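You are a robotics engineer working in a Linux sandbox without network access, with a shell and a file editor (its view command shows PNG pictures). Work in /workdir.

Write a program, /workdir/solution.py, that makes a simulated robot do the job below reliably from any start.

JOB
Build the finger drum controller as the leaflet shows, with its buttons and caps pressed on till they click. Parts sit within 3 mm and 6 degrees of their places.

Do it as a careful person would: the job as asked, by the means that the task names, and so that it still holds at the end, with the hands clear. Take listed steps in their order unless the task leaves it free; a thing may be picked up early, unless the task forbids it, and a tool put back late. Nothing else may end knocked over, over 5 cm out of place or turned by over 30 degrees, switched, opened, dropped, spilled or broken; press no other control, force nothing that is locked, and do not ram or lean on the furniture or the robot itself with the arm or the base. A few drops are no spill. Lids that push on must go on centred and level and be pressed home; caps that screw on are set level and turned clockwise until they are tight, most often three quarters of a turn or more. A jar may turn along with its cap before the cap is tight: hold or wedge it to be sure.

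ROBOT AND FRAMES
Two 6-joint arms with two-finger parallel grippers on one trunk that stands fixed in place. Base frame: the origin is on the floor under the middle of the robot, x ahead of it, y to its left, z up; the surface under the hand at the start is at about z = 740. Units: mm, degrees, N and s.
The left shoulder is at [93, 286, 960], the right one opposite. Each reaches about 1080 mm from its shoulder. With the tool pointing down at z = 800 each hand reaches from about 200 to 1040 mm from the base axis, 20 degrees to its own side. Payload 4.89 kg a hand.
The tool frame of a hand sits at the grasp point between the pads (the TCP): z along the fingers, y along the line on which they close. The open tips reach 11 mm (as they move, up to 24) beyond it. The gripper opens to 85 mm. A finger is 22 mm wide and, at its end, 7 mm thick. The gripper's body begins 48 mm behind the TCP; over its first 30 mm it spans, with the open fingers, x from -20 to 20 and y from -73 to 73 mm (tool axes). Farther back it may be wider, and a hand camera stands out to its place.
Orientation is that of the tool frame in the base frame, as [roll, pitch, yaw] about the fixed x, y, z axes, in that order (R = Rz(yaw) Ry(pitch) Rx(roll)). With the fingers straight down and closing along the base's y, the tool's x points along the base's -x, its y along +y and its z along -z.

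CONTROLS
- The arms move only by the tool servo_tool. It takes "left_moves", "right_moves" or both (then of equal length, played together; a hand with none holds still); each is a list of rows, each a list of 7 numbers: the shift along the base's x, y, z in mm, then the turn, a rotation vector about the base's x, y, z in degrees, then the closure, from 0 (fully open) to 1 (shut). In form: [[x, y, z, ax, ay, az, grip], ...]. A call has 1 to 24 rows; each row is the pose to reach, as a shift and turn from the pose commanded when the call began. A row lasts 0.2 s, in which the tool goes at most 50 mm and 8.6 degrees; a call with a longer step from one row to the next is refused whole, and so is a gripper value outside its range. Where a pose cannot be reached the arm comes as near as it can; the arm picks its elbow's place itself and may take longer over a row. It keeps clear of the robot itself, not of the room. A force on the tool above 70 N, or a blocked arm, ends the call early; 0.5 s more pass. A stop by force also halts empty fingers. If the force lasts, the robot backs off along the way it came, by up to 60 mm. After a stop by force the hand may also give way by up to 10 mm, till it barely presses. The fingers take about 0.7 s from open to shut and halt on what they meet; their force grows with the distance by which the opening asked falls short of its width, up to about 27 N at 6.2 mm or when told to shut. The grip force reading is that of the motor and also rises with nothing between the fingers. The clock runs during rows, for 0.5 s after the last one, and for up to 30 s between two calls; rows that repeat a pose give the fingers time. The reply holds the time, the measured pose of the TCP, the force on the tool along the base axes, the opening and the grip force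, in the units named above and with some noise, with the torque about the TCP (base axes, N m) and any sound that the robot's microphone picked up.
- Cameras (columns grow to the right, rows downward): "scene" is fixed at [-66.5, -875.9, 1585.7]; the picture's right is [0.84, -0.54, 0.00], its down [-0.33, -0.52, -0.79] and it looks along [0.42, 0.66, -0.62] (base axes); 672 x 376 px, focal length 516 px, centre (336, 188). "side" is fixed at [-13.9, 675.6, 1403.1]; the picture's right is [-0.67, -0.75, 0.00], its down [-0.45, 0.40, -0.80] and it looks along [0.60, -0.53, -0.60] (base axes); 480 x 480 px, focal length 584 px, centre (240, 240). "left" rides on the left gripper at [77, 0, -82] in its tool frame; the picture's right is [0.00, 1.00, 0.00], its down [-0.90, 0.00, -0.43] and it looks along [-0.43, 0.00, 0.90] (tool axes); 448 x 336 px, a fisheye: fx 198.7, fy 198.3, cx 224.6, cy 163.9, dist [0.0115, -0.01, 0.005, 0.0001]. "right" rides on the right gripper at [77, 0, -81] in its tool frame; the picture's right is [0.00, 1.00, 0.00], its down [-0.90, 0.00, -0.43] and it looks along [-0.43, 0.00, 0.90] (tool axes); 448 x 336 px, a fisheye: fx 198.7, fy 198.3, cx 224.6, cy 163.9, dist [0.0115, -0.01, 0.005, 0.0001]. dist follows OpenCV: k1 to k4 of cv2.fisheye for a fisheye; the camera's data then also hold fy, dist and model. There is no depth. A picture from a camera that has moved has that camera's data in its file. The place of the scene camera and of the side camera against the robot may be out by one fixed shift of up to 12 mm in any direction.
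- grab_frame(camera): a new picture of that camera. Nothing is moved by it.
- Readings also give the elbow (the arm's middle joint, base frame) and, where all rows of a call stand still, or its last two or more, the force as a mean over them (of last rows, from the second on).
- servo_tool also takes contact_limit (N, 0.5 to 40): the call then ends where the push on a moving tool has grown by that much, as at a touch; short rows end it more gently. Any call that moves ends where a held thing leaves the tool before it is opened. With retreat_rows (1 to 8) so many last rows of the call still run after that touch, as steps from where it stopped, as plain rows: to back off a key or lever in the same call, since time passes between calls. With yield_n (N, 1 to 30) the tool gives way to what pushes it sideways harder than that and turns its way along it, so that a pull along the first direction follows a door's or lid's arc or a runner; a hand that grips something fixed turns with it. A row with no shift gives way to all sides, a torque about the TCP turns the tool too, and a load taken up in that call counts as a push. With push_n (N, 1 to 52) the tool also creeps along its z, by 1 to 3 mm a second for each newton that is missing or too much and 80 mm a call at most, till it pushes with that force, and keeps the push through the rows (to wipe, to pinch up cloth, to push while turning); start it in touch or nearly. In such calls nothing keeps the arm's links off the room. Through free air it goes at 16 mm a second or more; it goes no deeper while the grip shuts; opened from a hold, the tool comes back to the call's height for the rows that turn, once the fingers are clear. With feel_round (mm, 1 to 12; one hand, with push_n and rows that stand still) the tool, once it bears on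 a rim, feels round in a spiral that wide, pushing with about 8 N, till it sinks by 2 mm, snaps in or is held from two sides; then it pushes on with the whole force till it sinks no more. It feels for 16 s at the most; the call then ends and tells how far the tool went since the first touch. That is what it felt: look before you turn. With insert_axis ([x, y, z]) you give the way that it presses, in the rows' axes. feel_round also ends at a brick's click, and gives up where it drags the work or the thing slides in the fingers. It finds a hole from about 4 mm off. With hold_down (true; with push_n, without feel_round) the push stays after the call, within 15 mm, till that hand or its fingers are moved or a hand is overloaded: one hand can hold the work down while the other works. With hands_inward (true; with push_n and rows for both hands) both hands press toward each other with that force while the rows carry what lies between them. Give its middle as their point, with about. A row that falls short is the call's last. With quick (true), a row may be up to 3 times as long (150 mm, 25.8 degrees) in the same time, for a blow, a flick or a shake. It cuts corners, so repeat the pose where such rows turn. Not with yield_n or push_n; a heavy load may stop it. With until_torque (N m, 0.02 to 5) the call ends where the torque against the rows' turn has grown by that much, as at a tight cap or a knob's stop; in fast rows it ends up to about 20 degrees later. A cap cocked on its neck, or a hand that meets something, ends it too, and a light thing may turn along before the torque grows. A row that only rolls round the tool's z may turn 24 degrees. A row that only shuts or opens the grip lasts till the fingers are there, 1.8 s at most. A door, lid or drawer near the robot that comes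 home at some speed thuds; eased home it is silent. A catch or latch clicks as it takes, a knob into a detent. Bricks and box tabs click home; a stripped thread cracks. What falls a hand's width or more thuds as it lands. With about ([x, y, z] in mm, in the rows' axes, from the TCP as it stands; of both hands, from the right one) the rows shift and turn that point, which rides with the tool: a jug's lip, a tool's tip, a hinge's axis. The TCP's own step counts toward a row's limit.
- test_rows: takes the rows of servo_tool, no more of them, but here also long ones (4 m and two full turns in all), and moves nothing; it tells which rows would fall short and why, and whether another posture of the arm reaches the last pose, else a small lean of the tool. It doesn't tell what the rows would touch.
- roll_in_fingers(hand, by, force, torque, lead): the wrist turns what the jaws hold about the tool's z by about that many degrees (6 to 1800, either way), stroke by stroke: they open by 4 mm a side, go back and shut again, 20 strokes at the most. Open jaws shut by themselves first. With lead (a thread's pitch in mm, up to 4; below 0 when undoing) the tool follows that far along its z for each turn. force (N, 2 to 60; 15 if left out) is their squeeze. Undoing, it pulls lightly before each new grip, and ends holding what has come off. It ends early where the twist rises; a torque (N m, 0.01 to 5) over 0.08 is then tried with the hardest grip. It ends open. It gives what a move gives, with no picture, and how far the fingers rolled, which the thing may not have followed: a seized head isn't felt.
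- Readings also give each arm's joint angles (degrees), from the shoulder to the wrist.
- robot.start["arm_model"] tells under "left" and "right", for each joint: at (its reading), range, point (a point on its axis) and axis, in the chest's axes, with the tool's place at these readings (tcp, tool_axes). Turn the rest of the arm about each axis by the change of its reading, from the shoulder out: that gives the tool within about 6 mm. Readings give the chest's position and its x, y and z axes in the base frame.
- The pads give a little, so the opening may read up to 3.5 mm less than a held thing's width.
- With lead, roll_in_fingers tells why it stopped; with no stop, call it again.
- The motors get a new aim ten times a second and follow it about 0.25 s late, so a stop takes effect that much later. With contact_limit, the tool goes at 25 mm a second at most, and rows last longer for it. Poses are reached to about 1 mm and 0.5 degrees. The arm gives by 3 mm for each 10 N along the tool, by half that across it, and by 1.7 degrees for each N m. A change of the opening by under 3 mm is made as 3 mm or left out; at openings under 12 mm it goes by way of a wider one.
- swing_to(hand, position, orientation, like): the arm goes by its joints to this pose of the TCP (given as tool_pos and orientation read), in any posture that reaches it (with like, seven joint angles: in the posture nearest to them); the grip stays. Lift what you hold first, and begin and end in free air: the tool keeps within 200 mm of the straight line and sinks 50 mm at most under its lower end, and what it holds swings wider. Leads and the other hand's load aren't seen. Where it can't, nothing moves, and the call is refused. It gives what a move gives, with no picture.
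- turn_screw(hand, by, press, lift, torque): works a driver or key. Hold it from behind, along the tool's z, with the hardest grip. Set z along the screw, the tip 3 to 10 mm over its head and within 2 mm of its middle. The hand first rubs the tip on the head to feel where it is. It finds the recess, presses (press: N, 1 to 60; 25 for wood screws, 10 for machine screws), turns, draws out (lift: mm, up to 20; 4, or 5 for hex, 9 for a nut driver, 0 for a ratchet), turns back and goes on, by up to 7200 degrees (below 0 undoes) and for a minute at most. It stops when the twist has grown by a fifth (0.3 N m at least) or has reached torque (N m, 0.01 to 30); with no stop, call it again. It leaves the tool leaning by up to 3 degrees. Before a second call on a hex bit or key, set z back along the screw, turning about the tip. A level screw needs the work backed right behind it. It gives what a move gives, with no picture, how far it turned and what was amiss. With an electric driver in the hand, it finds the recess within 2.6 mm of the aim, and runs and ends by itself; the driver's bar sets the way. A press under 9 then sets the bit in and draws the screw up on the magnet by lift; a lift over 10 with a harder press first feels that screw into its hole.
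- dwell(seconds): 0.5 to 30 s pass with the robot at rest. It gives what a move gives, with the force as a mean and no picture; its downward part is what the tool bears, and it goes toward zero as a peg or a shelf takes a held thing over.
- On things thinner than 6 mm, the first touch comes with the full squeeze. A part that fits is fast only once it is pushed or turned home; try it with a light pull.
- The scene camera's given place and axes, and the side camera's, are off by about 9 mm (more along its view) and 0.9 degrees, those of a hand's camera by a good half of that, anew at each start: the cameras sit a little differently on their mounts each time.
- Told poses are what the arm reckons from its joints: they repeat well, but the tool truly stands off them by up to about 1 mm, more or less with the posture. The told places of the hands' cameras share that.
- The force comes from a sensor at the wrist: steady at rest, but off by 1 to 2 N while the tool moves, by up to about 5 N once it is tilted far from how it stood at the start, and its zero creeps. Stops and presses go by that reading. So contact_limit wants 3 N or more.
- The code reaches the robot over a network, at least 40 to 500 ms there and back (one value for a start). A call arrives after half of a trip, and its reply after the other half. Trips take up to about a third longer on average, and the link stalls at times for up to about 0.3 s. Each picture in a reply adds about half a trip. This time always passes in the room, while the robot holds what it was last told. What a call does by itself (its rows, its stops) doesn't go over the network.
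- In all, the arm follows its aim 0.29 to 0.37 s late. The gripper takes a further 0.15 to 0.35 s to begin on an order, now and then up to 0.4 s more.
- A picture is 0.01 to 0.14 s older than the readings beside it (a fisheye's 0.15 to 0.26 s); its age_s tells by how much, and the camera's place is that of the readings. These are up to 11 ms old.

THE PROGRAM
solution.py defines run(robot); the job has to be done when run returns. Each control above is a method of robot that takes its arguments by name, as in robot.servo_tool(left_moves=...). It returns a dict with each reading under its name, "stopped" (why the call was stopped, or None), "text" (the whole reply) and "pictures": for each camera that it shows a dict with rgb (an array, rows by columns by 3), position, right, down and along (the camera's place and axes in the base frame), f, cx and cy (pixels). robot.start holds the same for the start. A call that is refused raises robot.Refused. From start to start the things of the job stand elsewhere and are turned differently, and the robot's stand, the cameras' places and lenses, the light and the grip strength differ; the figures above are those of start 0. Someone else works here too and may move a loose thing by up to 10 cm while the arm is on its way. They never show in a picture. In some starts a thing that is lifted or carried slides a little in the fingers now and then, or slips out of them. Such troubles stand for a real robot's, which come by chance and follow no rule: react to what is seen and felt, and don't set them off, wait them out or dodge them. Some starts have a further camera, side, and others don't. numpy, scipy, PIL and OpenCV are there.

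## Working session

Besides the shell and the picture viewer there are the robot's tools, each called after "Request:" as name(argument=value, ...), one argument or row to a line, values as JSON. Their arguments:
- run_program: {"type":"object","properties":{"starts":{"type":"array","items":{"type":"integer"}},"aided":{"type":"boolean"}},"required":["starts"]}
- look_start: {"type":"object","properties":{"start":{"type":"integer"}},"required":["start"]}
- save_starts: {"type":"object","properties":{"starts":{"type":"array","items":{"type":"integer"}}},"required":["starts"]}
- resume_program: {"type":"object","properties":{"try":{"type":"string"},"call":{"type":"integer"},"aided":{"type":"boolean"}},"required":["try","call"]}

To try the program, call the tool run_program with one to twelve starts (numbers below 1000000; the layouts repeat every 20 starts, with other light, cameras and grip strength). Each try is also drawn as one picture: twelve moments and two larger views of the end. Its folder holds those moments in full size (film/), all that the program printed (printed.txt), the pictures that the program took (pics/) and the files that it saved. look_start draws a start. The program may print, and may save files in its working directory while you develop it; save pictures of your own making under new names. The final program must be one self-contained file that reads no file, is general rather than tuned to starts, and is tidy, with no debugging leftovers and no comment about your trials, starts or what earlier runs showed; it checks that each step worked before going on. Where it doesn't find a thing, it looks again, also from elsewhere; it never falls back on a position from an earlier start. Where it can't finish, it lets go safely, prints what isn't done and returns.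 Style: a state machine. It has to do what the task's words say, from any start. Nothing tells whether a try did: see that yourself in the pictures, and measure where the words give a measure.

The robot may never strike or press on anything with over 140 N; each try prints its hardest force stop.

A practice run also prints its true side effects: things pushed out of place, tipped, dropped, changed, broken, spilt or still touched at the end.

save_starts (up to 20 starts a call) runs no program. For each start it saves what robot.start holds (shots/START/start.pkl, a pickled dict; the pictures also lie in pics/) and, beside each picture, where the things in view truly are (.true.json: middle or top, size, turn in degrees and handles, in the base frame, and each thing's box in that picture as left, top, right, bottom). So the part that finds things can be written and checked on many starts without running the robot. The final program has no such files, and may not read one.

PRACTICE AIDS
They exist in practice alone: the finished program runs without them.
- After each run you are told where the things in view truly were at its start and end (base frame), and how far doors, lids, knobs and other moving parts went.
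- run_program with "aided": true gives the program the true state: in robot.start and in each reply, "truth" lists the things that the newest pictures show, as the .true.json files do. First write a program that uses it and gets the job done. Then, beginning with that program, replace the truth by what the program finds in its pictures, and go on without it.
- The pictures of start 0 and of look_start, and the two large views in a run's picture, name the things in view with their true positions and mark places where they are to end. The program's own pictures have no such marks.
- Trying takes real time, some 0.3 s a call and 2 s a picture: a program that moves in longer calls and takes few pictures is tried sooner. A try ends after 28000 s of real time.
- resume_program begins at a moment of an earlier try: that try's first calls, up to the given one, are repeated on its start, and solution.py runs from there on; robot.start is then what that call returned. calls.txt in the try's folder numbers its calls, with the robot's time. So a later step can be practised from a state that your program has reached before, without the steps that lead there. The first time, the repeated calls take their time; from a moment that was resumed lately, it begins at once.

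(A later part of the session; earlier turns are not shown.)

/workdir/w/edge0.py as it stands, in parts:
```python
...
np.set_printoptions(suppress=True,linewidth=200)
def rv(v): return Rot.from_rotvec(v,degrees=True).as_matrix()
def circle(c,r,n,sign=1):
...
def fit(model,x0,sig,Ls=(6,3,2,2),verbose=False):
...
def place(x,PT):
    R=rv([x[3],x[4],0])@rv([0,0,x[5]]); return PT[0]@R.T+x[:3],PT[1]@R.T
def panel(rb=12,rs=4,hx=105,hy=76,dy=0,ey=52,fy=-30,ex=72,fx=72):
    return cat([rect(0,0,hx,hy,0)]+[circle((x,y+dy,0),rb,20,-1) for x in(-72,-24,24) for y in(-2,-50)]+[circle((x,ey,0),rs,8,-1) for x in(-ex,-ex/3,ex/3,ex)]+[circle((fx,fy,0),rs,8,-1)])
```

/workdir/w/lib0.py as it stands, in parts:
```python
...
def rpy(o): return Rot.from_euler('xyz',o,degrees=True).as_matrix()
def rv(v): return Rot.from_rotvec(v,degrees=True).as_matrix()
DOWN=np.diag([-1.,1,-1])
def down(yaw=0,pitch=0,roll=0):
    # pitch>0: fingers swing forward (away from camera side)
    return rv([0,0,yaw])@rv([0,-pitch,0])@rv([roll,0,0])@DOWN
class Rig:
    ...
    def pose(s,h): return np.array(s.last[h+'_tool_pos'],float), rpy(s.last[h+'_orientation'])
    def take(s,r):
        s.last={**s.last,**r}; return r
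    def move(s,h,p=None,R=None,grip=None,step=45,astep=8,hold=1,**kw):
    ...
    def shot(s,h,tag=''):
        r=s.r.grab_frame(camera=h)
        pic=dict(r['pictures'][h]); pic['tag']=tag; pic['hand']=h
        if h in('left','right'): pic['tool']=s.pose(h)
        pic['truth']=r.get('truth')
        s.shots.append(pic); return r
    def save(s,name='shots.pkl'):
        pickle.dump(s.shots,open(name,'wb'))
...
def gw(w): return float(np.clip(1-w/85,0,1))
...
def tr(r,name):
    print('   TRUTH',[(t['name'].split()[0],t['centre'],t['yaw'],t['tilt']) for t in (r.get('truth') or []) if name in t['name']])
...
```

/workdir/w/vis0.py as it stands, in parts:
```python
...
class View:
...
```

View /workdir/w/m.png

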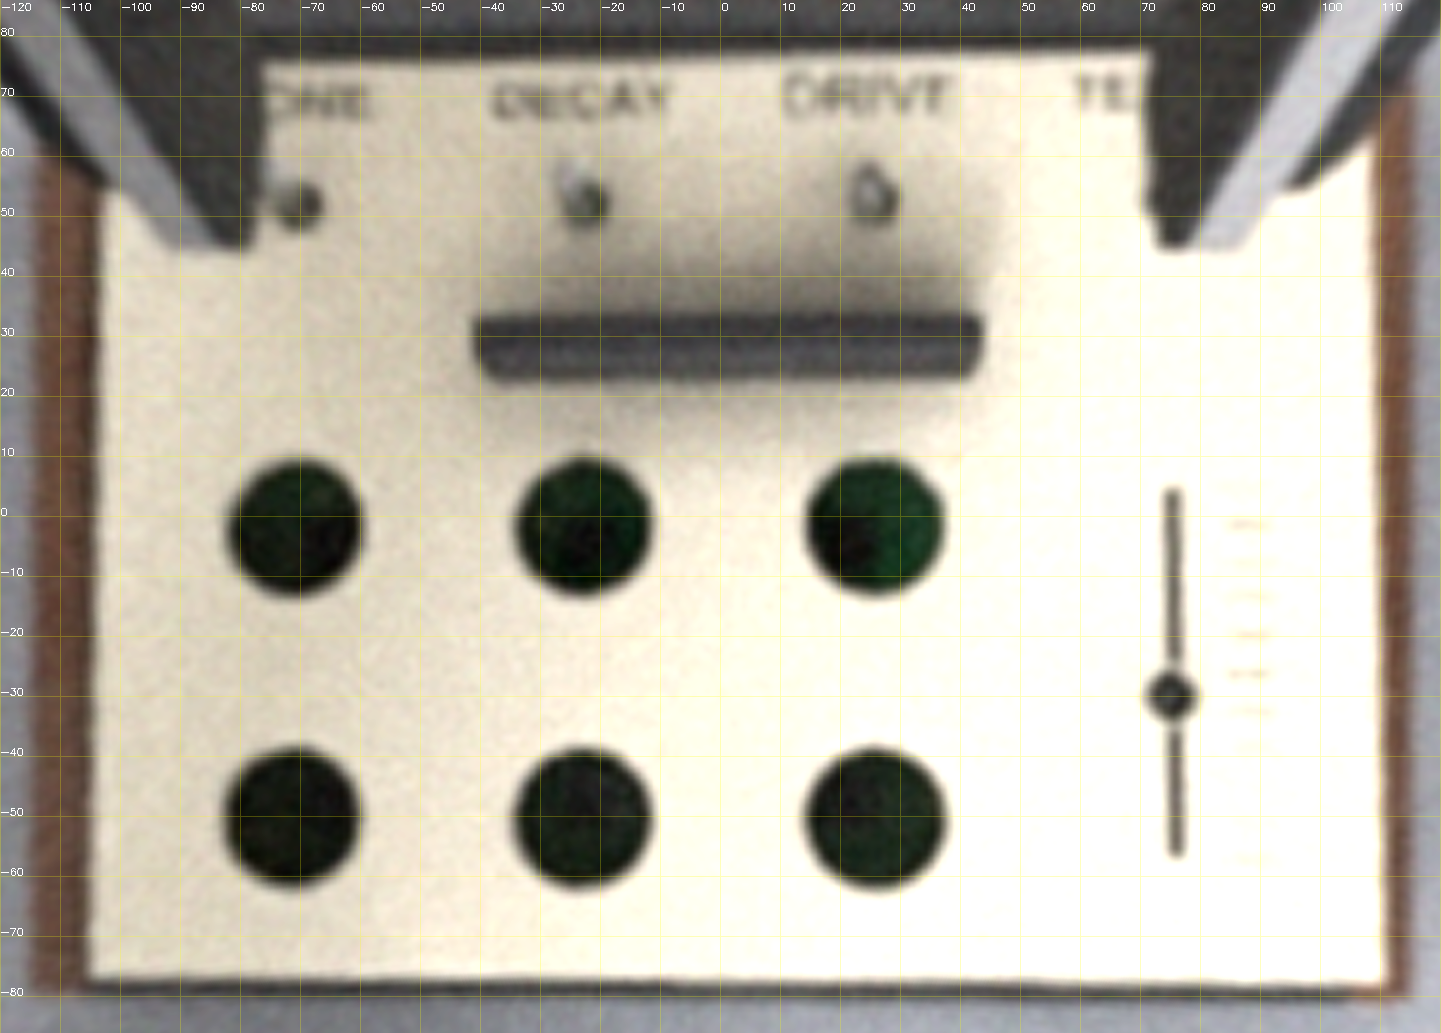

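```bash
cd /workdir; sed -i 's/^def rv(v): return Rot.from_rotvec(v,degrees=True).as_matrix()$/def rv(v): return Rot.from_rotvec(v,degrees=True).as_matrix()/' w/lib0.py
cat >> w/lib0.py <<'E'
def rel(g,h,d=(0,0,0),n=2,grip=None,ramp=False,quiet=False,**kw):
    if grip is not None: g.grip[h]=grip
    p0,R0=g.pose(h); d=np.array(d,float)
    rows=[[*map(float,d*((i+1)/n if ramp else 1)),0,0,0,g.grip[h]] for i in range(n)]
    r=g.take(g.r.servo_tool(**{h+'_moves':rows},**kw))
    extra=[l[:150] for l in r['text'].split('\n') if not l.startswith(('left','right','chest','t:','stops so'))]
    if not quiet or extra: print('*',d.round(1),kw,'at',g.pose(h)[0],'F',r[h+'_wrist_force'],'op',r[h+'_opening'],r['t'],extra)
    return r
def exact(g,h,p,R,tol=0.3):
    g.move(h,p,R,hold=2)
    for i in range(8):
        e=np.array(p)-g.pose(h)[0]
        if np.hypot(*e[:2])<tol: break
        rel(g,h,[e[0]*.7,e[1]*.7,e[2]+(1.5 if i%2==0 else 0)],quiet=True)
def lower(g,h,z,rate=1.0,lim=4):
    d=z-g.pose(h)[0][2]
    return rel(g,h,[0,0,d],int(min(24,max(1,np.ceil(abs(d)/rate)))),ramp=True,contact_limit=lim)
def near(r,name,xy):
    L=[t for t in r['truth'] if name in t['name']]
    t=min(L,key=lambda t:np.hypot(*(np.array(t['centre'][:2])-xy))); print('* TRUTH',t['name'],t['centre'],t['yaw'],t['tilt']); return t
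E
cat > solution.py <<'E'
import sys,os
sys.path.insert(0,'/workdir/w')
from edge0 import *
from lib0 import *
cl=np.array([-2.8,0.65,-8.45,-0.27,0.25,0.05]); cr=np.load('/workdir/w/corr_r0.npy')
PT=panel(11.52,3.64,105.1,76.2,0,51.8)
def pfit(g,h,x0):
    g.shot(h,'panelfit'); v=View(g.shots[-1],cl if h=='left' else cr)
    o=fit(lambda x:[(v,'lum',8,*place(x,PT))],x0,[10,10,10,5,5,5]); print('* FIT',o[0].round(2),o[3]); return o[0]
def run(robot):
    g=Rig(robot); h='right'
    g.move('left',[500,480,1050])
    pcb=np.array([643,-187.7]); case=np.array([637.95,74.7])
    off=np.array([22,-4.]); R=down(90)
    g.move(h,[*(pcb+off),830],R,grip=gw(30),hold=2)
    g.move(h,[*(pcb+off),777],R,step=15); rel(g,h,n=1,grip=1)
    rel(g,h,[0,0,50],6,ramp=True); g.move(h,[*(case+off),827],R,step=20,hold=2)
    exact(g,h,[*(case+off),800],R); lower(g,h,784)
    rel(g,h,n=1,grip=gw(30)); rel(g,h,[0,0,60],4,ramp=True)
    g.move(h,[500,-300,1000],down())
    h='left'
    pan=np.array([637.3,338.7]); case=np.array([637.0,74.05]); off=np.array([24.5,0])
    R=down(-90)
    g.move(h,[*(pan+off),900],R,grip=gw(30),hold=2)
    g.move(h,[*(pan+off),786],R,step=15); rel(g,h,n=1,grip=1)
    rel(g,h,[0,0,60],6,ramp=True); g.move(h,[*(case+off),846],R,step=20,hold=2)
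    g.move(h,[*(case+off),826],R,hold=2)
    x=pfit(g,h,[*case,800,0,0,-90])
    exact(g,h,g.pose(h)[0]+[*(case-x[:2]),0],R); pfit(g,h,[*case,800,0,0,-90])
    lower(g,h,804); pfit(g,h,[*case,783,0,0,-90]); rel(g,h,n=6,push_n=8); pfit(g,h,[*case,783,0,0,-90])
    rel(g,h,n=1,grip=gw(30)); rel(g,h,[0,0,60],4,ramp=True)
    g.move(h,[660,75,880],down(0,-15),grip=0,hold=2); x=pfit(g,h,[*case,783,0,0,-90]); tr(g.shot(h,'done'),'panel')
    g.save()
E
```

```text
(no output)
```

Request:
run_program(
  starts=[0],
  aided=true,
)

```text
start 0: the program ran to its end; ended at 63 s after 37 calls; force stops 0; side effects: none; picture: runs/007_start0/film.png
truly, at the start (base frame, mm): controller case middle [638.0, 75.0, 766.0], turned -90.0 degrees; green circuit board middle [643.0, -187.0, 766.0], turned -90.0 degrees; cream top panel middle [638.0, 340.0, 765.0], turned -90.0 degrees; red arcade button middle [398.0, 211.0, 753.0], turned -78.0 degrees; yellow arcade button middle [481.0, 445.0, 762.0], turned -136.0 degrees; blue arcade button middle [485.0, 188.0, 762.0], turned 68.0 degrees; blue arcade button middle [440.0, 283.0, 762.0], turned -104.0 degrees; red arcade button middle [343.0, 383.0, 753.0], turned -106.0 degrees; yellow arcade button middle [479.0, 368.0, 762.0], turned -158.0 degrees; silver encoder cap middle [446.0, 19.0, 757.0], turned 40.0 degrees; silver encoder cap middle [499.0, -38.0, 757.0], turned 178.0 degrees; silver encoder cap middle [487.0, -186.0, 757.0], turned 116.0 degrees; silver encoder cap middle [602.0, -332.0, 748.0], turned 87.0 degrees; orange fader cap middle [496.0, -330.0, 747.0], turned -115.0 degrees; grey project board middle [593.0, 75.0, 748.0], turned -90.0 degrees; teal band t-shirt middle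 [628.0, 669.0, 776.0], its own corners (two of the hem, then the upper outer ends) [[623.0, 748.0, 745.0], [631.0, 676.0, 745.0], [529.0, 619.0, 745.0], [704.0, 723.0, 745.0]], the middle of its top edge [605.0, 585.0, 749.0], 21% lying open
truly, at the end (base frame, mm): controller case middle [638.0, 75.0, 766.0], turned -90.0 degrees; green circuit board middle [638.0, 75.0, 776.0], turned -90.0 degrees; cream top panel middle [639.0, 75.0, 789.0], turned -90.0 degrees; red arcade button middle [398.0, 211.0, 753.0], turned -78.0 degrees; yellow arcade button middle [481.0, 445.0, 762.0], turned -136.0 degrees; blue arcade button middle [485.0, 188.0, 762.0], turned 68.0 degrees; blue arcade button middle [440.0, 283.0, 762.0], turned -104.0 degrees; red arcade button middle [343.0, 383.0, 753.0], turned -106.0 degrees; yellow arcade button middle [479.0, 368.0, 762.0], turned -158.0 degrees; silver encoder cap middle [446.0, 19.0, 757.0], turned 40.0 degrees; silver encoder cap middle [499.0, -38.0, 757.0], turned 178.0 degrees; silver encoder cap middle [487.0, -186.0, 757.0], turned 116.0 degrees; silver encoder cap middle [602.0, -332.0, 748.0], turned 87.0 degrees; orange fader cap middle [496.0, -330.0, 747.0], turned -115.0 degrees; grey project board middle [593.0, 75.0, 748.0], turned -90.0 degrees; controller leaflet middle [871.0, 97.0, 873.0], turned -88.0 degrees
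.4 None t 6.8 []
* [0. 0. 0.] {} at [ 665.1 -191.7  777.1] F [-0.8, 0.5, 0.1] op 14.1 8.1 []
* [ 0.  0. 50.] {} at [ 664.9 -191.7  826.7] F [0.2, 0.1, -0.7] op 14.1 9.9 []
right -> [660.   70.7 827. ] err [0.2 0.1 0.3] [ 0.  -0.3  0.4] F [-0.2, 0.0, -1.0] op 14.1 None t 13.8 []
right -> [660.   70.7 800. ] err [0.  0.1 0.3] [ 0.1 -0.3 -0.1] F [-0.5, 0.6, -0.8] op 14.1 None t 15.0 []
* [  0.    0.  -16.3] {'contact_limit': 4} at [660.   70.8 787. ] F [-0.1, 0.1, -0.3] op 14.1 19.0 ["stopped in row 17 (right hand): the force on the tool changed by as much as was asked; the commanded pose now lies on the row's line, as far along as "]
* [0. 0. 0.] {} at [660.2  70.8 787. ] F [-0.5, 0.0, 0.6] op 30.4 20.7 []
* [ 0.  0. 60.] {} at [659.8  70.7 847.8] F [-0.1, 0.6, -0.4] op 30.4 22.1 []
right -> [ 500. -300. 1000.] err [-0.4  0.  -0.4] [0.  0.3 0. ] F [-0.6, 0.7, 0.3] op 30.4 None t 25.4 []
left -> [661.8 338.7 900. ] err [-0.3 -0.2 -0.2] [-0.2  0.1  0.3] F [-0.3, -0.3, -0.5] op 29.6 None t 28.9 []
left -> [661.8 338.7 786. ] err [0.3 0.2 0.3] [ 0.2 -0.1 -0.2] F [-0.1, -0.1, -0.7] op 29.6 None t 31.3 []
* [0. 0. 0.] {} at [662.2 338.9 786.4] F [0.2, -0.3, 0.3] op 8.0 32.8 []
* [ 0.  0. 60.] {} at [661.7 338.9 846.4] F [0.4, 0.2, -3.1] op 8.0 34.6 []
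left -> [661.5  74.  846. ] err [ 0.4  0.2 -0.1] [-0.  -0.  -0.2] F [-0.1, 0.3, -3.1] op 8.0 None t 38.5 []
left -> [661.5  74.  826. ] err [0.4 0.4 0.1] [0.1 0.1 0.3] F [-0.4, -0.3, -2.9] op 8.0 None t 39.7 []
* FIT [636.38  74.03 799.12  -0.25   0.02 -89.6 ] 218
left -> [662.5  74.4 826.1] err [-0.6 -0.   0.4] [ 0.1 -0.  -0.2] F [0.1, 0.1, -2.5] op 8.0 None t 41.1 []
* FIT [638.62  74.54 799.7   -0.26  -0.1  -90.1 ] 222
* [  0.    0.  -22.8] {'contact_limit': 4} at [663.3  74.3 812.4] F [0.4, -0.1, -2.9] op 8.0 53.9 ["stopped in row 17 (left hand): the force on the tool changed by as much as was asked; the commanded pose now lies on the row's line, as far along as t"]
* FIT [638.25  74.62 785.42  -0.14  -0.95 -90.1 ] 207
* [0. 0. 0.] {'push_n': 8} at [663.2  74.1 810.6] F [-2.2, 0.7, 5.7] op 8.0 55.9 []
* FIT [638.3   74.31 783.22  -0.05  -1.8  -90.12] 207
* [0. 0. 0.] {} at [663.1  74.1 810.7] F [0.2, 0.0, -0.5] op 29.6 57.7 []
* [ 0.  0. 60.] {} at [663.   74.3 867.4] F [0.2, -0.4, -0.8] op 29.6 59.1 []
left -> [660.  75. 880.] err [ 0.3  0.2 -0.1] [-0.1  0.  -0.1] F [0.0, -0.2, -1.1] op 85.1 None t 62.6 []
* FIT [637.9   74.51 783.31   0.01  -2.04 -90.1 ] 266
   TRUTH [('cream', [639.0, 75.0, 789.0], -90.0, 2)]
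```

```bash
cd /workdir; cat > solution.py <<'E'
import sys,os
sys.path.insert(0,'/workdir/w')
from lib0 import *
def run(robot):
    g=Rig(robot); h='right'
    p,R=g.pose(h); st={'p':p.copy(),'R':R}
    def go(rows,**kw):
        r=g.take(robot.servo_tool(right_moves=[[*map(float,a),0] for a in rows],**kw))
        st['p']=st['p']+np.array(rows[-1][:3]); st['R']=rv(rows[-1][3:6])@st['R']
        q,Q=g.pose(h); return np.r_[q-st['p'],Rot.from_matrix(Q@st['R'].T).as_rotvec(degrees=True)]
    def ramp(d,n,hold=0): return [list(np.array(d)*min(i+1,n)/n) for i in range(n+hold)]
    def series(name,L,**kw):
        E=np.array([go(r,**kw) for r in L]); print(name,'mean',E.mean(0).round(2),'sd',E.std(0).round(2)); print(E[:,:3].T.round(1))
    go(ramp([100,200,-100,0,0,0],8,2))
    series('z2',[ramp([0,0,-2,0,0,0],2)]*10)
    series('z10',[ramp([0,0,10*s,0,0,0],5) for s in (1,1,-1,-1,1,1,-1,-1,1,-1)])
    series('z10hold',[ramp([0,0,10*s,0,0,0],5,5) for s in (1,1,-1,-1,1,1,-1,-1,1,-1)])
    series('x10',[ramp([10*s,0,0,0,0,0],2,1) for s in (1,1,-1,-1,1,1,-1,-1,1,-1)])
    series('y10',[ramp([0,10*s,0,0,0,0],2,1) for s in (1,1,-1,-1,1,1,-1,-1,1,-1)])
    series('z1',[ramp([0,0,-1,0,0,0],1,1)]*10)
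    series('loop',[[[0,0,2,0,0,0],[0,0,0,0,0,0],[0,0,0,0,0,0]]]*10)
    series('z10slow',[ramp([0,0,10*s,0,0,0],20) for s in (1,1,-1,-1,1,-1)],contact_limit=5)
    series('rot',[ramp([0,0,0,0,0,5*s],1,1) for s in (1,1,-1,-1,1,1,-1,-1,1,-1)])
    series('push',[ramp([0,0,0,0,0,0],2)]*6,push_n=4)
E
```

```text
(no output)
```

Request:
run_program(
  starts=[3],
)

```text
start 3: the program ran to its end; ended at 161 s after 93 calls; force stops 0; side effects: none; picture: runs/008_start3/film.png
truly, at the start (base frame, mm): controller case middle [638.0, 125.0, 766.0], turned -90.0 degrees; green circuit board middle [643.0, -137.0, 766.0], turned -90.0 degrees; cream top panel middle [638.0, 390.0, 765.0], turned -90.0 degrees; red arcade button middle [366.0, 240.0, 753.0], turned 41.0 degrees; yellow arcade button middle [380.0, 449.0, 753.0], turned -145.0 degrees; blue arcade button middle [300.0, 274.0, 753.0], turned -173.0 degrees; blue arcade button middle [367.0, 305.0, 753.0], turned 159.0 degrees; red arcade button middle [490.0, 343.0, 762.0], turned 38.0 degrees; yellow arcade button middle [391.0, 171.0, 753.0], turned -11.0 degrees; silver encoder cap middle [484.0, 68.0, 757.0], turned 134.0 degrees; silver encoder cap middle [511.0, -11.0, 757.0], turned 114.0 degrees; silver encoder cap middle [382.0, -84.0, 748.0], turned 175.0 degrees; silver encoder cap middle [498.0, -192.0, 757.0], turned -76.0 degrees; orange fader cap middle [385.0, -241.0, 747.0], turned 127.0 degrees; grey project board middle [593.0, 125.0, 748.0], turned -90.0 degrees; controller leaflet middle [868.0, 37.0, 873.0], turned -92.0 degrees
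truly, at the end (base frame, mm): controller case middle [638.0, 125.0, 766.0], turned -90.0 degrees; green circuit board middle [643.0, -137.0, 766.0], turned -90.0 degrees; cream top panel middle [638.0, 390.0, 765.0], turned -90.0 degrees; red arcade button middle [366.0, 240.0, 753.0], turned 41.0 degrees; yellow arcade button middle [380.0, 449.0, 753.0], turned -145.0 degrees; blue arcade button middle [300.0, 274.0, 753.0], turned -173.0 degrees; blue arcade button middle [367.0, 305.0, 753.0], turned 159.0 degrees; red arcade button middle [490.0, 343.0, 762.0], turned 38.0 degrees; yellow arcade button middle [391.0, 171.0, 753.0], turned -11.0 degrees; silver encoder cap middle [484.0, 68.0, 757.0], turned 134.0 degrees; silver encoder cap middle [511.0, -11.0, 757.0], turned 114.0 degrees; silver encoder cap middle [382.0, -84.0, 748.0], turned 175.0 degrees; silver encoder cap middle [498.0, -192.0, 757.0], turned -76.0 degrees; orange fader cap middle [385.0, -241.0, 747.0], turned 127.0 degrees; grey project board middle [593.0, 125.0, 748.0], turned -90.0 degrees; controller leaflet middle [868.0, 37.0, 873.0], turned -92.0 degrees
z2 mean [-0.2   0.31 -0.14  0.    0.    0.  ] sd [0.12 0.11 0.19 0.   0.   0.  ]
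[[-0.1 -0.1 -0.2 -0.2  0.  -0.1 -0.3 -0.3 -0.4 -0.3]
 [ 0.1  0.4  0.3  0.2  0.2  0.4  0.3  0.4  0.3  0.5]
 [-0.4 -0.1  0.1 -0.1  0.   0.  -0.4 -0.2 -0.4  0.1]]
z10 mean [-0.1   0.22 -0.    0.    0.    0.  ] sd [0.19 0.18 0.26 0.   0.   0.  ]
[[-0.4 -0.4  0.2  0.   0.   0.1  0.  -0.2 -0.2 -0.1]
 [ 0.4  0.4 -0.2  0.1  0.1  0.2  0.3  0.2  0.3  0.4]
 [ 0.3  0.2 -0.4  0.1  0.5 -0.2 -0.1  0.  -0.2 -0.2]]
z10hold mean [-0.29  0.28 -0.    0.    0.    0.  ] sd [0.11 0.12 0.17 0.   0.   0.  ]
[[-0.4 -0.4 -0.2 -0.1 -0.4 -0.2 -0.2 -0.4 -0.4 -0.2]
 [ 0.3  0.4  0.4  0.1  0.2  0.2  0.4  0.3  0.4  0.1]
 [-0.1  0.1 -0.1  0.1 -0.2  0.1  0.   0.3 -0.3  0.1]]
x10 mean [ 0.05  0.09 -0.07  0.    0.    0.  ] sd [0.22 0.18 0.17 0.   0.   0.  ]
[[-0.1  0.   0.4  0.4 -0.2  0.   0.2  0.   0.1 -0.3]
 [-0.2  0.1 -0.2  0.1  0.4  0.1  0.1  0.1  0.1  0.3]
 [-0.1 -0.2 -0.1  0.1  0.1 -0.4 -0.3  0.1  0.1  0. ]]
y10 mean [-0.03  0.23 -0.14  0.    0.    0.  ] sd [0.25 0.21 0.21 0.   0.   0.  ]
[[ 0.  -0.1  0.1  0.3  0.1 -0.1  0.3 -0.1 -0.6 -0.2]
 [ 0.2  0.4  0.4  0.5  0.1  0.   0.1  0.6  0.   0. ]
 [-0.1 -0.1  0.  -0.5 -0.2 -0.2 -0.3 -0.3  0.3  0. ]]
z1 mean [-0.09  0.03 -0.05  0.    0.    0.  ] sd [0.07 0.12 0.13 0.   0.   0.  ]
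[[ 0.  -0.1  0.  -0.1 -0.1 -0.2 -0.1  0.  -0.2 -0.1]
 [-0.1  0.  -0.1  0.   0.1  0.1 -0.1  0.   0.3  0.1]
 [ 0.   0.1 -0.1  0.   0.1 -0.2  0.1 -0.1 -0.3 -0.1]]
loop mean [-0.25  0.13  0.1   0.    0.    0.  ] sd [0.12 0.09 0.21 0.   0.   0.  ]
[[-0.1 -0.1 -0.1 -0.2 -0.2 -0.3 -0.3 -0.4 -0.4 -0.4]
 [ 0.1  0.1  0.1  0.1  0.2  0.2  0.2  0.3  0.   0. ]
 [ 0.2  0.3 -0.2  0.4 -0.1  0.1  0.1 -0.1  0.4 -0.1]]
z10slow mean [-0.28  0.22  0.05  0.    0.    0.  ] sd [0.3  0.16 0.35 0.   0.   0.  ]
[[-0.3 -0.1 -0.3 -0.8 -0.4  0.2]
 [ 0.3 -0.1  0.2  0.2  0.3  0.4]
 [-0.4  0.4  0.2  0.5  0.  -0.4]]
rot mean [ 0.11  0.52 -0.37 -0.   -0.    0.05] sd [0.07 0.06 0.05 0.   0.   0.08]
[[ 0.2  0.2  0.2  0.1  0.1  0.1  0.1  0.1  0.   0. ]
 [ 0.4  0.5  0.5  0.5  0.5  0.5  0.5  0.6  0.6  0.6]
 [-0.3 -0.3 -0.4 -0.4 -0.3 -0.4 -0.4 -0.4 -0.4 -0.4]]
push mean [  0.05   0.55 -12.18  -0.    -0.     0.1 ] sd [0.08 0.15 5.76 0.   0.   0.  ]
[[  0.2   0.    0.    0.1   0.    0. ]
 [  0.6   0.3   0.5   0.8   0.5   0.6]
 [ -3.5  -7.3 -10.9 -13.6 -17.2 -20.6]]
```

```bash
cd /workdir; R=$(ls -d runs/* | tail -1); head -18 $R/printed.txt
```

```text
z2 mean [-0.2   0.31 -0.14  0.    0.    0.  ] sd [0.12 0.11 0.19 0.   0.   0.  ]
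[[-0.1 -0.1 -0.2 -0.2  0.  -0.1 -0.3 -0.3 -0.4 -0.3]
 [ 0.1  0.4  0.3  0.2  0.2  0.4  0.3  0.4  0.3  0.5]
 [-0.4 -0.1  0.1 -0.1  0.   0.  -0.4 -0.2 -0.4  0.1]]
z10 mean [-0.1   0.22 -0.    0.    0.    0.  ] sd [0.19 0.18 0.26 0.   0.   0.  ]
[[-0.4 -0.4  0.2  0.   0.   0.1  0.  -0.2 -0.2 -0.1]
 [ 0.4  0.4 -0.2  0.1  0.1  0.2  0.3  0.2  0.3  0.4]
 [ 0.3  0.2 -0.4  0.1  0.5 -0.2 -0.1  0.  -0.2 -0.2]]
z10hold mean [-0.29  0.28 -0.    0.    0.    0.  ] sd [0.11 0.12 0.17 0.   0.   0.  ]
[[-0.4 -0.4 -0.2 -0.1 -0.4 -0.2 -0.2 -0.4 -0.4 -0.2]
 [ 0.3  0.4  0.4  0.1  0.2  0.2  0.4  0.3  0.4  0.1]
 [-0.1  0.1 -0.1  0.1 -0.2  0.1  0.   0.3 -0.3  0.1]]
x10 mean [ 0.05  0.09 -0.07  0.    0.    0.  ] sd [0.22 0.18 0.17 0.   0.   0.  ]
[[-0.1  0.   0.4  0.4 -0.2  0.   0.2  0.   0.1 -0.3]
 [-0.2  0.1 -0.2  0.1  0.4  0.1  0.1  0.1  0.1  0.3]
 [-0.1 -0.2 -0.1  0.1  0.1 -0.4 -0.3  0.1  0.1  0. ]]
y10 mean [-0.03  0.23 -0.14  0.    0.    0.  ] sd [0.25 0.21 0.21 0.   0.   0.  ]
[[ 0.  -0.1  0.1  0.3  0.1 -0.1  0.3 -0.1 -0.6 -0.2]
```

```bash
cd /workdir; cat > w/lib1.py <<'E'
from edge0 import *
from lib0 import rpy,down,gw,DOWN
class Arm:
    def __init__(s,robot,h,corr,shots):
        s.r=robot; s.h=h; s.corr=corr; s.shots=shots; s.last=robot.start; s.p,s.R=s.meas(); s.g=0.
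    def meas(s): return np.array(s.last[s.h+'_tool_pos'],float), rpy(s.last[s.h+'_orientation'])
    def call(s,rows,say=False,**kw):
        r=s.last=s.r.servo_tool(**{s.h+'_moves':[[*map(float,a),s.g] for a in rows]},**kw)
        q,Q=s.meas(); F=np.array(r[s.h+'_wrist_force'])
        s.p=s.p+rows[-1][:3]; s.R=rv(rows[-1][3:6])@s.R
        if r['stopped'] or 'push_n' in kw:
            s.p[2]=q[2]-0.3*max(F[2],0)
            if 'feel_round' in kw or 'measured one' in (r['stopped'] or ''): s.p[:2]=q[:2]
        elif np.linalg.norm(F)<4.5:
            e=q-s.p; s.p=s.p+np.where(abs(e)>0.9,e,0.15*e*(np.linalg.norm(rows[-1][:3])>2))
        extra=[l[:170] for l in r['text'].split('\n') if not l.startswith(('left','right','chest','t:','stops so'))]
        extra=['STOP' if 'changed by as much' in l else l for l in extra]
        if say or extra: print(' ',kw,'at',q,'F',F,'op',r[s.h+'_opening'],r['t'],*extra)
        return r
    def move(s,p=None,R=None,w=None,step=45,hold=1,**kw):
        p=s.p if p is None else np.array(p,float); R=s.R if R is None else R
        if w is not None: s.g=gw(w)
        d=np.r_[p-s.p,Rot.from_matrix(R@s.R.T).as_rotvec(degrees=True)]
        n=int(max(1,np.ceil(np.linalg.norm(d[:3])/step),np.ceil(np.linalg.norm(d[3:])/8)))
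        if n+hold>24:
            s.call([d*(i+1)/n for i in range(20)],**kw); return s.move(p,R,step=step,hold=hold,**kw)
        return s.call([d*min(i+1,n)/n for i in range(n+hold)],**kw)
    def z(s,z,**kw): return s.move([*s.p[:2],z],**kw)
    def lower(s,z,rate=1.,lim=4):
        n=int(min(24,np.ceil((s.p[2]-z)/rate))); return s.call([np.array([0,0,z-s.p[2],0,0,0])*(i+1)/n for i in range(n)],say=True,contact_limit=lim)
    def push(s,f,n=8,**kw): return s.call([np.zeros(6)]*n,say=True,push_n=f,**kw)
    def grip(s,w): s.g=gw(w); return s.call([np.zeros(6)],say=w==0)
    def shot(s,tag=''):
        r=s.r.grab_frame(camera=s.h); pic=dict(r['pictures'][s.h]); pic.update(tag=tag,hand=s.h,tool=s.meas(),truth=r.get('truth'),opening=s.last[s.h+'_opening'])
        s.shots.append(pic); s.truth=r.get('truth'); return View(pic,s.corr)
    def near(s,name,xy):
        L=[t for t in s.truth if name in t['name']]
        if not L: return
        t=min(L,key=lambda t:np.hypot(*(np.array(t['centre'][:2])-xy))); print('   TRUTH',t['name'],t['centre'],t['yaw'],t['tilt']); return t
cl=np.array([-2.8,0.65,-8.45,-0.27,0.25,0.05]); cr=np.load('/workdir/w/corr_r0.npy')
PT=panel(11.52,3.64,105.1,76.2,0,51.8)
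def pfit(a,x0):
    v=a.shot('panelfit')
    o=fit(lambda x:[(v,'lum',8,*place(x,PT))],x0,[10,10,10,5,5,5]); print('  FIT',o[0].round(2),o[3]); return o[0]
E
cat > solution.py <<'E'
import sys,os
sys.path.insert(0,'/workdir/w')
from lib1 import *
def run(robot):
    S=[]; L=Arm(robot,'left',cl,S); A=Arm(robot,'right',cr,S)
    L.move([500,480,1050])
    pcb=np.array([643,-187.7]); case=np.array([637.95,74.7])
    off=np.array([22,-4.]); R=down(90)
    A.move([*(pcb+off),830],R,30); A.z(777,step=15); A.grip(0); A.z(827,step=10)
    A.move([*(case+off),827],step=20); A.z(800,step=10); A.lower(784); A.grip(30); A.z(850); A.move([500,-300,1000],down())
    pan=np.array([637.3,338.7]); case=np.array([637.0,74.05]); off=np.array([24.5,0])
    L.move([*(pan+off),900],down(-90),30); L.z(786,step=15); L.grip(0); L.z(846,step=10); L.move([*(case+off),846],step=20); L.z(826,hold=2)
    x=pfit(L,[*case,800,0,0,-90]); L.move(L.p+[*(case-x[:2]),0],hold=2); pfit(L,[*case,800,0,0,-90])
    L.lower(802); pfit(L,[*case,781,0,0,-90]); L.push(8); L.grip(30); L.z(870)
    L.move([660,75,870],down(0,0),85,hold=2); x=pfit(L,[*case,781,0,0,-90]); L.near('panel',case)
    print('BUTTONS')
    B=[((398,211,740),(-72,-2),(0,0)),((481,445,749),(-24,-2),(1,0)),((485,188,749),(24,-2),(0,2)),((440,283,749),(-72,-50),(2,0)),((343,383,740),(-24,-50),(0,3)),((479,368,749),(24,-50),(0,0))]
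    for i,(b,(X,Y),e) in enumerate(B):
        b=np.array(b)+[-0.8,-0.8,0]; t=x[:2]+[Y,-X]; print('--',i,e)
        L.move([*b[:2],850],w=50); L.z(b[2]+60,hold=2); L.shot('pre'); L.z(b[2]+24+12,step=10); L.grip(0); L.z(850,step=20)
        L.move([*(t+e),850],step=30); L.z(820,step=10,hold=2); L.shot('over'); L.near('button',t)
        L.lower(805); L.shot('touch'); L.near('button',t)
        if i in(3,4): L.push(15,feel_round=4); L.shot('feel'); L.near('button',t)
        L.grip(36); L.z(825,step=10); L.shot('free'); L.near('button',t); L.grip(0); L.move([*t,820]); L.lower(805); L.push(10); L.push(20); L.push(30)
        L.z(850,hold=2); L.shot('pressed'); L.near('button',t)
    L.move([500,480,1050])
    pickle.dump(S,open('shots.pkl','wb'))
E
```

```text
(no output)
```

Request:
run_program(
  starts=[0],
  aided=true,
)

```text
start 0: the program ran to its end; ended at 252 s after 164 calls; force stops 0; side effects: none; picture: runs/009_start0/film.png
truly, at the start (base frame, mm): controller case middle [638.0, 75.0, 766.0], turned -90.0 degrees; green circuit board middle [643.0, -187.0, 766.0], turned -90.0 degrees; cream top panel middle [638.0, 340.0, 765.0], turned -90.0 degrees; red arcade button middle [398.0, 211.0, 753.0], turned -78.0 degrees; yellow arcade button middle [481.0, 445.0, 762.0], turned -136.0 degrees; blue arcade button middle [485.0, 188.0, 762.0], turned 68.0 degrees; blue arcade button middle [440.0, 283.0, 762.0], turned -104.0 degrees; red arcade button middle [343.0, 383.0, 753.0], turned -106.0 degrees; yellow arcade button middle [479.0, 368.0, 762.0], turned -158.0 degrees; silver encoder cap middle [446.0, 19.0, 757.0], turned 40.0 degrees; silver encoder cap middle [499.0, -38.0, 757.0], turned 178.0 degrees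; silver encoder cap middle [487.0, -186.0, 757.0], turned 116.0 degrees; silver encoder cap middle [602.0, -332.0, 748.0], turned 87.0 degrees; orange fader cap middle [496.0, -330.0, 747.0], turned -115.0 degrees; grey project board middle [593.0, 75.0, 748.0], turned -90.0 degrees; teal band t-shirt middle [628.0, 669.0, 776.0], its own corners (two of the hem, then the upper outer ends) [[623.0, 748.0, 745.0], [631.0, 676.0, 745.0], [529.0, 619.0, 745.0], [704.0, 723.0, 745.0]], the middle of its top edge [605.0, 585.0, 749.0], 21% lying open
truly, at the end (base frame, mm): controller case middle [639.0, 74.0, 766.0], turned -90.0 degrees; green circuit board middle [639.0, 75.0, 776.0], turned -90.0 degrees; cream top panel middle [638.0, 74.0, 786.0], turned -90.0 degrees; red arcade button middle [636.0, 146.0, 780.0], turned -78.0 degrees; yellow arcade button middle [636.0, 98.0, 780.0], turned -137.0 degrees; blue arcade button middle [636.0, 50.0, 780.0], turned 54.0 degrees; blue arcade button middle [588.0, 146.0, 780.0], turned -104.0 degrees; red arcade button middle [588.0, 98.0, 780.0], turned -105.0 degrees; yellow arcade button middle [588.0, 50.0, 780.0], turned -158.0 degrees; silver encoder cap middle [446.0, 19.0, 757.0], turned 40.0 degrees; silver encoder cap middle [499.0, -38.0, 757.0], turned 178.0 degrees; silver encoder cap middle [487.0, -186.0, 757.0], turned 116.0 degrees; silver encoder cap middle [602.0, -332.0, 748.0], turned 87.0 degrees; orange fader cap middle [496.0, -330.0, 747.0], turned -115.0 degrees; teal band t-shirt middle [628.0, 669.0, 776.0], its own corners (two of the hem, then the upper outer ends) [[623.0, 748.0, 745.0], [631.0, 676.0, 745.0], [529.0, 619.0, 745.0], [704.0, 723.0, 745.0]], the middle of its top edge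 [605.0, 585.0, 749.0], 21% lying open; shirt basket middle [618.0, 672.0, 785.0], turned 180.0 degrees
truly, parts that move: cooler swing button slides from 0 (shut) to 1 (open) mm: -0 at the start, -0 to -0 on the way, -0 at the end
 (left hand): it sank and bears again, or is held from two sides; the commanded pose is now the measured one
   TRUTH blue arcade button [589.0, 146.0, 782.0] -104.0 0
   TRUTH blue arcade button [589.0, 146.0, 782.0] -104.0 0
  {} at [588.3 145.8 824.7] F [-0.4  0.1 -0.8] op 0.0 168.2
  {'contact_limit': 4} at [587.7 144.8 819. ] F [0.1 0.1 0.1] op 0.0 170.6 STOP
  {'push_n': 10} at [587.6 144.7 817.7] F [-3.1  1.  11. ] op 0.0 172.8 heard: snap
  {'push_n': 20} at [587.7 144.7 817.7] F [-5.4  2.3 20.6] op 0.0 175.1
  {'push_n': 30} at [587.7 144.6 817.6] F [-7.5  3.1 29.9] op 0.0 177.3
   TRUTH blue arcade button [589.0, 146.0, 780.0] -104.0 0
-- 4 (0, 3)
  {} at [342.7 382.2 776.6] F [-0.3 -0.1 -0.7] op 28.9 186.0
   TRUTH red arcade button [588.0, 101.0, 797.0] -106.0 0
  {'contact_limit': 4} at [587.4 100.2 817.4] F [0.2 0.2 0.5] op 28.9 194.6 STOP
   TRUTH red arcade button [588.0, 101.0, 794.0] -106.0 0
  {'push_n': 15, 'feel_round': 4} at [586.9  98.5 804.7] F [0.  0.6 2.2] op 28.9 200.6 the left tool went since the first touch: [-0.2, -1.6, -12.8] stopped in row 8 (left hand): it sank and bears again, or is held from two sides; the commanded pose is now the measured one
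   TRUTH red arcade button [588.0, 99.0, 782.0] -105.0 1
   TRUTH red arcade button [588.0, 99.0, 782.0] -105.0 0
  {} at [586.8  98.5 825.1] F [ 0.   0.1 -1.2] op 0.0 205.2
  {'contact_limit': 4} at [587.2  97.1 819. ] F [0.1 0.2 1.1] op 0.0 207.8 STOP
  {'push_n': 10} at [587.4  97.  817.6] F [-1.9  1.6  9.2] op 0.0 210.1 heard: snap
  {'push_n': 20} at [587.4  97.  817.5] F [-4.5  2.4 18.7] op 0.0 212.3
  {'push_n': 30} at [587.5  97.  817.4] F [-6.9  3.8 30. ] op 0.0 214.6
   TRUTH red arcade button [588.0, 99.0, 780.0] -105.0 0
-- 5 (0, 0)
  {} at [478.4 367.2 785.5] F [-0.1  0.2  0.1] op 28.9 223.1
   TRUTH yellow arcade button [588.0, 50.0, 797.0] -158.0 0
  {'contact_limit': 4} at [587.4  49.4 805.3] F [-0.6  0.4 -0.4] op 28.9 233.8
   TRUTH yellow arcade button [589.0, 50.0, 782.0] -158.0 0
   TRUTH yellow arcade button [588.0, 50.0, 782.0] -158.0 0
  {} at [587.2  49.6 825.1] F [ 0.2  0.3 -1.5] op 0.0 237.9
  {'contact_limit': 4} at [587.6  49.4 818.8] F [-0.2  0.2  0.7] op 0.0 240.6 STOP
  {'push_n': 10} at [587.4  49.4 817.6] F [-1.7  1.8  9. ] op 0.0 242.9 heard: snap
  {'push_n': 20} at [587.5  49.4 817.5] F [-4.7  3.1 20.2] op 0.0 245.1
  {'push_n': 30} at [587.5  49.3 817.4] F [-7.1  4.3 29.4] op 0.0 247.4
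   TRUTH yellow arcade button [588.0, 50.0, 780.0] -158.0 0
```

```bash
cd /workdir; R=$(ls -d runs/* | tail -1); cat $R/printed.txt | head -80 | cut -c1-250
```

```text
  {} at [ 665.1 -191.4  777.2] F [-0.6  0.9  1.4] op 14.1 7.8
  {'contact_limit': 4} at [659.9  71.  787.1] F [-0.9 -0.1  4. ] op 14.1 18.7 STOP
  {} at [662.1 338.2 786.2] F [-0.1 -0.1  0.1] op 8.0 31.7
  FIT [636.04  74.9  799.13  -0.05  -0.16 -90.08] 224
  FIT [636.67  73.28 799.55  -0.05  -0.15 -90.11] 222
  {'contact_limit': 4} at [662.4  72.8 810. ] F [ 0.1  0.5 -2.1] op 8.0 44.7 STOP
  FIT [637.31  73.25 783.31  -1.26  -0.04 -90.16] 207
  {'push_n': 8} at [662.5  72.8 809.6] F [-1.1  0.5  6.2] op 8.0 47.1
  FIT [637.16  73.15 783.05  -1.28  -0.05 -90.24] 274
   TRUTH cream top panel [638.0, 74.0, 789.0] -90.0 1
BUTTONS
-- 0 (0, 0)
  {} at [397.  210.1 775.7] F [ 0.   0.2 -0.7] op 28.5 60.3
   TRUTH red arcade button [636.0, 146.0, 798.0] -78.0 0
  {'contact_limit': 4} at [635.4 145.4 805.7] F [ 0.1 -0.1  1. ] op 28.5 70.4
   TRUTH red arcade button [637.0, 146.0, 783.0] -78.0 0
   TRUTH red arcade button [637.0, 146.0, 782.0] -78.0 1
  {} at [635.2 145.3 824.7] F [-0.1  0.  -1.5] op 0.0 74.3
  {'contact_limit': 4} at [635.2 145.2 819.6] F [-0.2  0.   1. ] op 0.0 76.7 STOP
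  {'push_n': 10} at [635.1 145.  818.6] F [-2.1  1.2  9.1] op 0.0 79.0 heard: snap
  {'push_n': 20} at [635.1 145.  818.5] F [-4.8  2.2 19.9] op 0.0 81.2
  {'push_n': 30} at [635.2 144.9 818.4] F [-8.   3.4 31.4] op 0.0 83.5
   TRUTH red arcade button [637.0, 146.0, 781.0] -78.0 1
-- 1 (1, 0)
  {} at [480.5 444.3 784.9] F [ 0.2 -0.2 -0.6] op 28.9 91.6
   TRUTH yellow arcade button [637.0, 97.0, 798.0] -136.0 0
  {'contact_limit': 4} at [636.1  96.9 806.8] F [-0.1  0.2  0.6] op 28.9 102.5 STOP
   TRUTH yellow arcade button [637.0, 97.0, 785.0] -136.0 0
   TRUTH yellow arcade button [637.0, 97.0, 784.0] -137.0 1
  {} at [636.   97.  825.2] F [-0.2  0.4 -1.3] op 0.0 106.7
  {'contact_limit': 4} at [635.3  97.3 820.3] F [ 0.5  0.1 -0.4] op 0.0 109.1 heard: snap STOP
  {'push_n': 10} at [635.4  97.2 819.8] F [-2.2  1.9 10.3] op 0.0 111.4
  {'push_n': 20} at [635.6  97.2 819.3] F [-4.6  3.  19.3] op 0.0 113.6
  {'push_n': 30} at [635.6  97.2 819.2] F [-7.3  4.2 30.1] op 0.0 115.9
   TRUTH yellow arcade button [637.0, 97.0, 782.0] -137.0 1
-- 2 (0, 2)
  {} at [484.6 187.2 785.4] F [ 0.1  0.2 -0.7] op 28.9 123.1
   TRUTH blue arcade button [636.0, 52.0, 798.0] 68.0 0
  {'contact_limit': 4} at [635.   51.3 820. ] F [-0.7 -0.4  0.1] op 28.9 130.4 STOP
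   TRUTH blue arcade button [636.0, 52.0, 797.0] 68.0 0
   TRUTH blue arcade button [639.0, 49.0, 791.0] 57.0 13
  {} at [634.6  51.4 825.6] F [-1.4 -0.2  1.9] op 0.0 134.7
  {'contact_limit': 4} at [634.9  48.9 818.8] F [ 0.4  0.4 -0.2] op 0.0 137.0 STOP
  {'push_n': 10} at [634.7  49.  817.7] F [-1.9  0.9  8.5] op 0.0 139.3 heard: snap
  {'push_n': 20} at [634.7  49.  817.6] F [-5.   3.  21.5] op 0.0 141.5
  {'push_n': 30} at [634.8  48.9 817.5] F [-7.2  4.1 30.1] op 0.0 143.8
   TRUTH blue arcade button [637.0, 51.0, 780.0] 54.0 0
-- 3 (2, 0)
  {} at [439.3 282.4 785.2] F [ 0.2  0.1 -0.4] op 28.9 152.3
   TRUTH blue arcade button [590.0, 145.0, 797.0] -104.0 0
  {'contact_limit': 4} at [589.3 145.1 815.8] F [ 0.   0.  -0.5] op 28.9 160.0 STOP
   TRUTH blue arcade button [590.0, 146.0, 793.0] -104.0 0
  {'push_n': 15, 'feel_round': 4} at [588.3 145.8 804.6] F [ 0.1  0.5 -1. ] op 28.9 163.8 the left tool went since the first touch: [-0.4, 0.5, -10.7] stopped in row 8 (left hand): it sank and bears again, or is held from two sides; the commanded pos
   TRUTH blue arcade button [589.0, 146.0, 782.0] -104.0 0
   TRUTH blue arcade button [589.0, 146.0, 782.0] -104.0 0
  {} at [588.3 145.8 824.7] F [-0.4  0.1 -0.8] op 0.0 168.2
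  {'contact_limit': 4} at [587.7 144.8 819. ] F [0.1 0.1 0.1] op 0.0 170.6 STOP
  {'push_n': 10} at [587.6 144.7 817.7] F [-3.1  1.  11. ] op 0.0 172.8 heard: snap
  {'push_n': 20} at [587.7 144.7 817.7] F [-5.4  2.3 20.6] op 0.0 175.1
  {'push_n': 30} at [587.7 144.6 817.6] F [-7.5  3.1 29.9] op 0.0 177.3
   TRUTH blue arcade button [589.0, 146.0, 780.0] -104.0 0
-- 4 (0, 3)
  {} at [342.7 382.2 776.6] F [-0.3 -0.1 -0.7] op 28.9 186.0
   TRUTH red arcade button [588.0, 101.0, 797.0] -106.0 0
  {'contact_limit': 4} at [587.4 100.2 817.4] F [0.2 0.2 0.5] op 28.9 194.6 STOP
   TRUTH red arcade button [588.0, 101.0, 794.0] -106.0 0
  {'push_n': 15, 'feel_round': 4} at [586.9  98.5 804.7] F [0.  0.6 2.2] op 28.9 200.6 the left tool went since the first touch: [-0.2, -1.6, -12.8] stopped in row 8 (left hand): it sank and bears again, or is held from two sides; the commanded pose 
   TRUTH red arcade button [588.0, 99.0, 782.0] -105.0 1
   TRUTH red arcade button [588.0, 99.0, 782.0] -105.0 0
  {} at [586.8  98.5 825.1] F [ 0.   0.1 -1.2] op 0.0 205.2
  {'contact_limit': 4} at [587.2  97.1 819. ] F [0.1 0.2 1.1] op 0.0 207.8 STOP
  {'push_n': 10} at [587.4  97.  817.6] F [-1.9  1.6  9.2] op 0.0 210.1 heard: snap
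  {'push_n': 20} at [587.4  97.  817.5] F [-4.5  2.4 18.7] op 0.0 212.3
  {'push_n': 30} at [587.5  97.  817.4] F [-6.9  3.8 30. ] op 0.0 214.6
   TRUTH red arcade button [588.0, 99.0, 780.0] -105.0 0
-- 5 (0, 0)
  {} at [478.4 367.2 785.5] F [-0.1  0.2  0.1] op 28.9 223.1
   TRUTH yellow arcade button [588.0, 50.0, 797.0] -158.0 0
  {'contact_limit': 4} at [587.4  49.4 805.3] F [-0.6  0.4 -0.4] op 28.9 233.8
   TRUTH yellow arcade button [589.0, 50.0, 782.0] -158.0 0
```

```bash
cd /workdir; cat > solution.py <<'E'
import sys,os
sys.path.insert(0,'/workdir/w')
from lib1 import *
def run(robot):
    S=[]; A=Arm(robot,'right',cr,S)
    A.move([660,75,880],down(0,0),85,hold=2); x=pfit(A,[638,75,781,0,0,-90])
    B=[((446,19,749),(-72,52),(0,0)),((499,-38,749),(-24,52),(1,0)),((487,-186,749),(24,52),(0,2)),((602,-332,740),(72,52),(2.5,1))]
    for i,(b,(X,Y),e) in enumerate(B):
        b=np.array(b)+[0,-0.5,0]; t=x[:2]+[Y,-X]; print('--',i,e)
        A.move([*b[:2],850],w=35); A.z(b[2]+55,hold=2); A.shot('pre'); A.z(b[2]+24.5+(4 if i<3 else 10),step=10); A.grip(0); A.z(850,step=20)
        z0=793+24.5+(4 if i<3 else 10)
        A.move([*(t+e),850],step=30); A.z(z0+4,step=10,hold=2); A.shot('over'); A.near('encoder',t)
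        A.lower(z0-12); A.shot('touch'); A.near('encoder',t)
        if i>=2: A.push(10,feel_round=4); A.shot('feel'); A.near('encoder',t)
        A.grip(27); A.z(835,step=10); A.shot('free'); A.near('encoder',t); A.grip(0); A.move([*t,832]); A.lower(815); A.push(10); A.push(20)
        A.z(850,hold=2); A.shot('pressed'); A.near('encoder',t)
    A.move([660,75,880],down(0,0),85,hold=2); A.shot('all')
    pickle.dump(S,open('shots.pkl','wb'))
E
```

```text
(no output)
```

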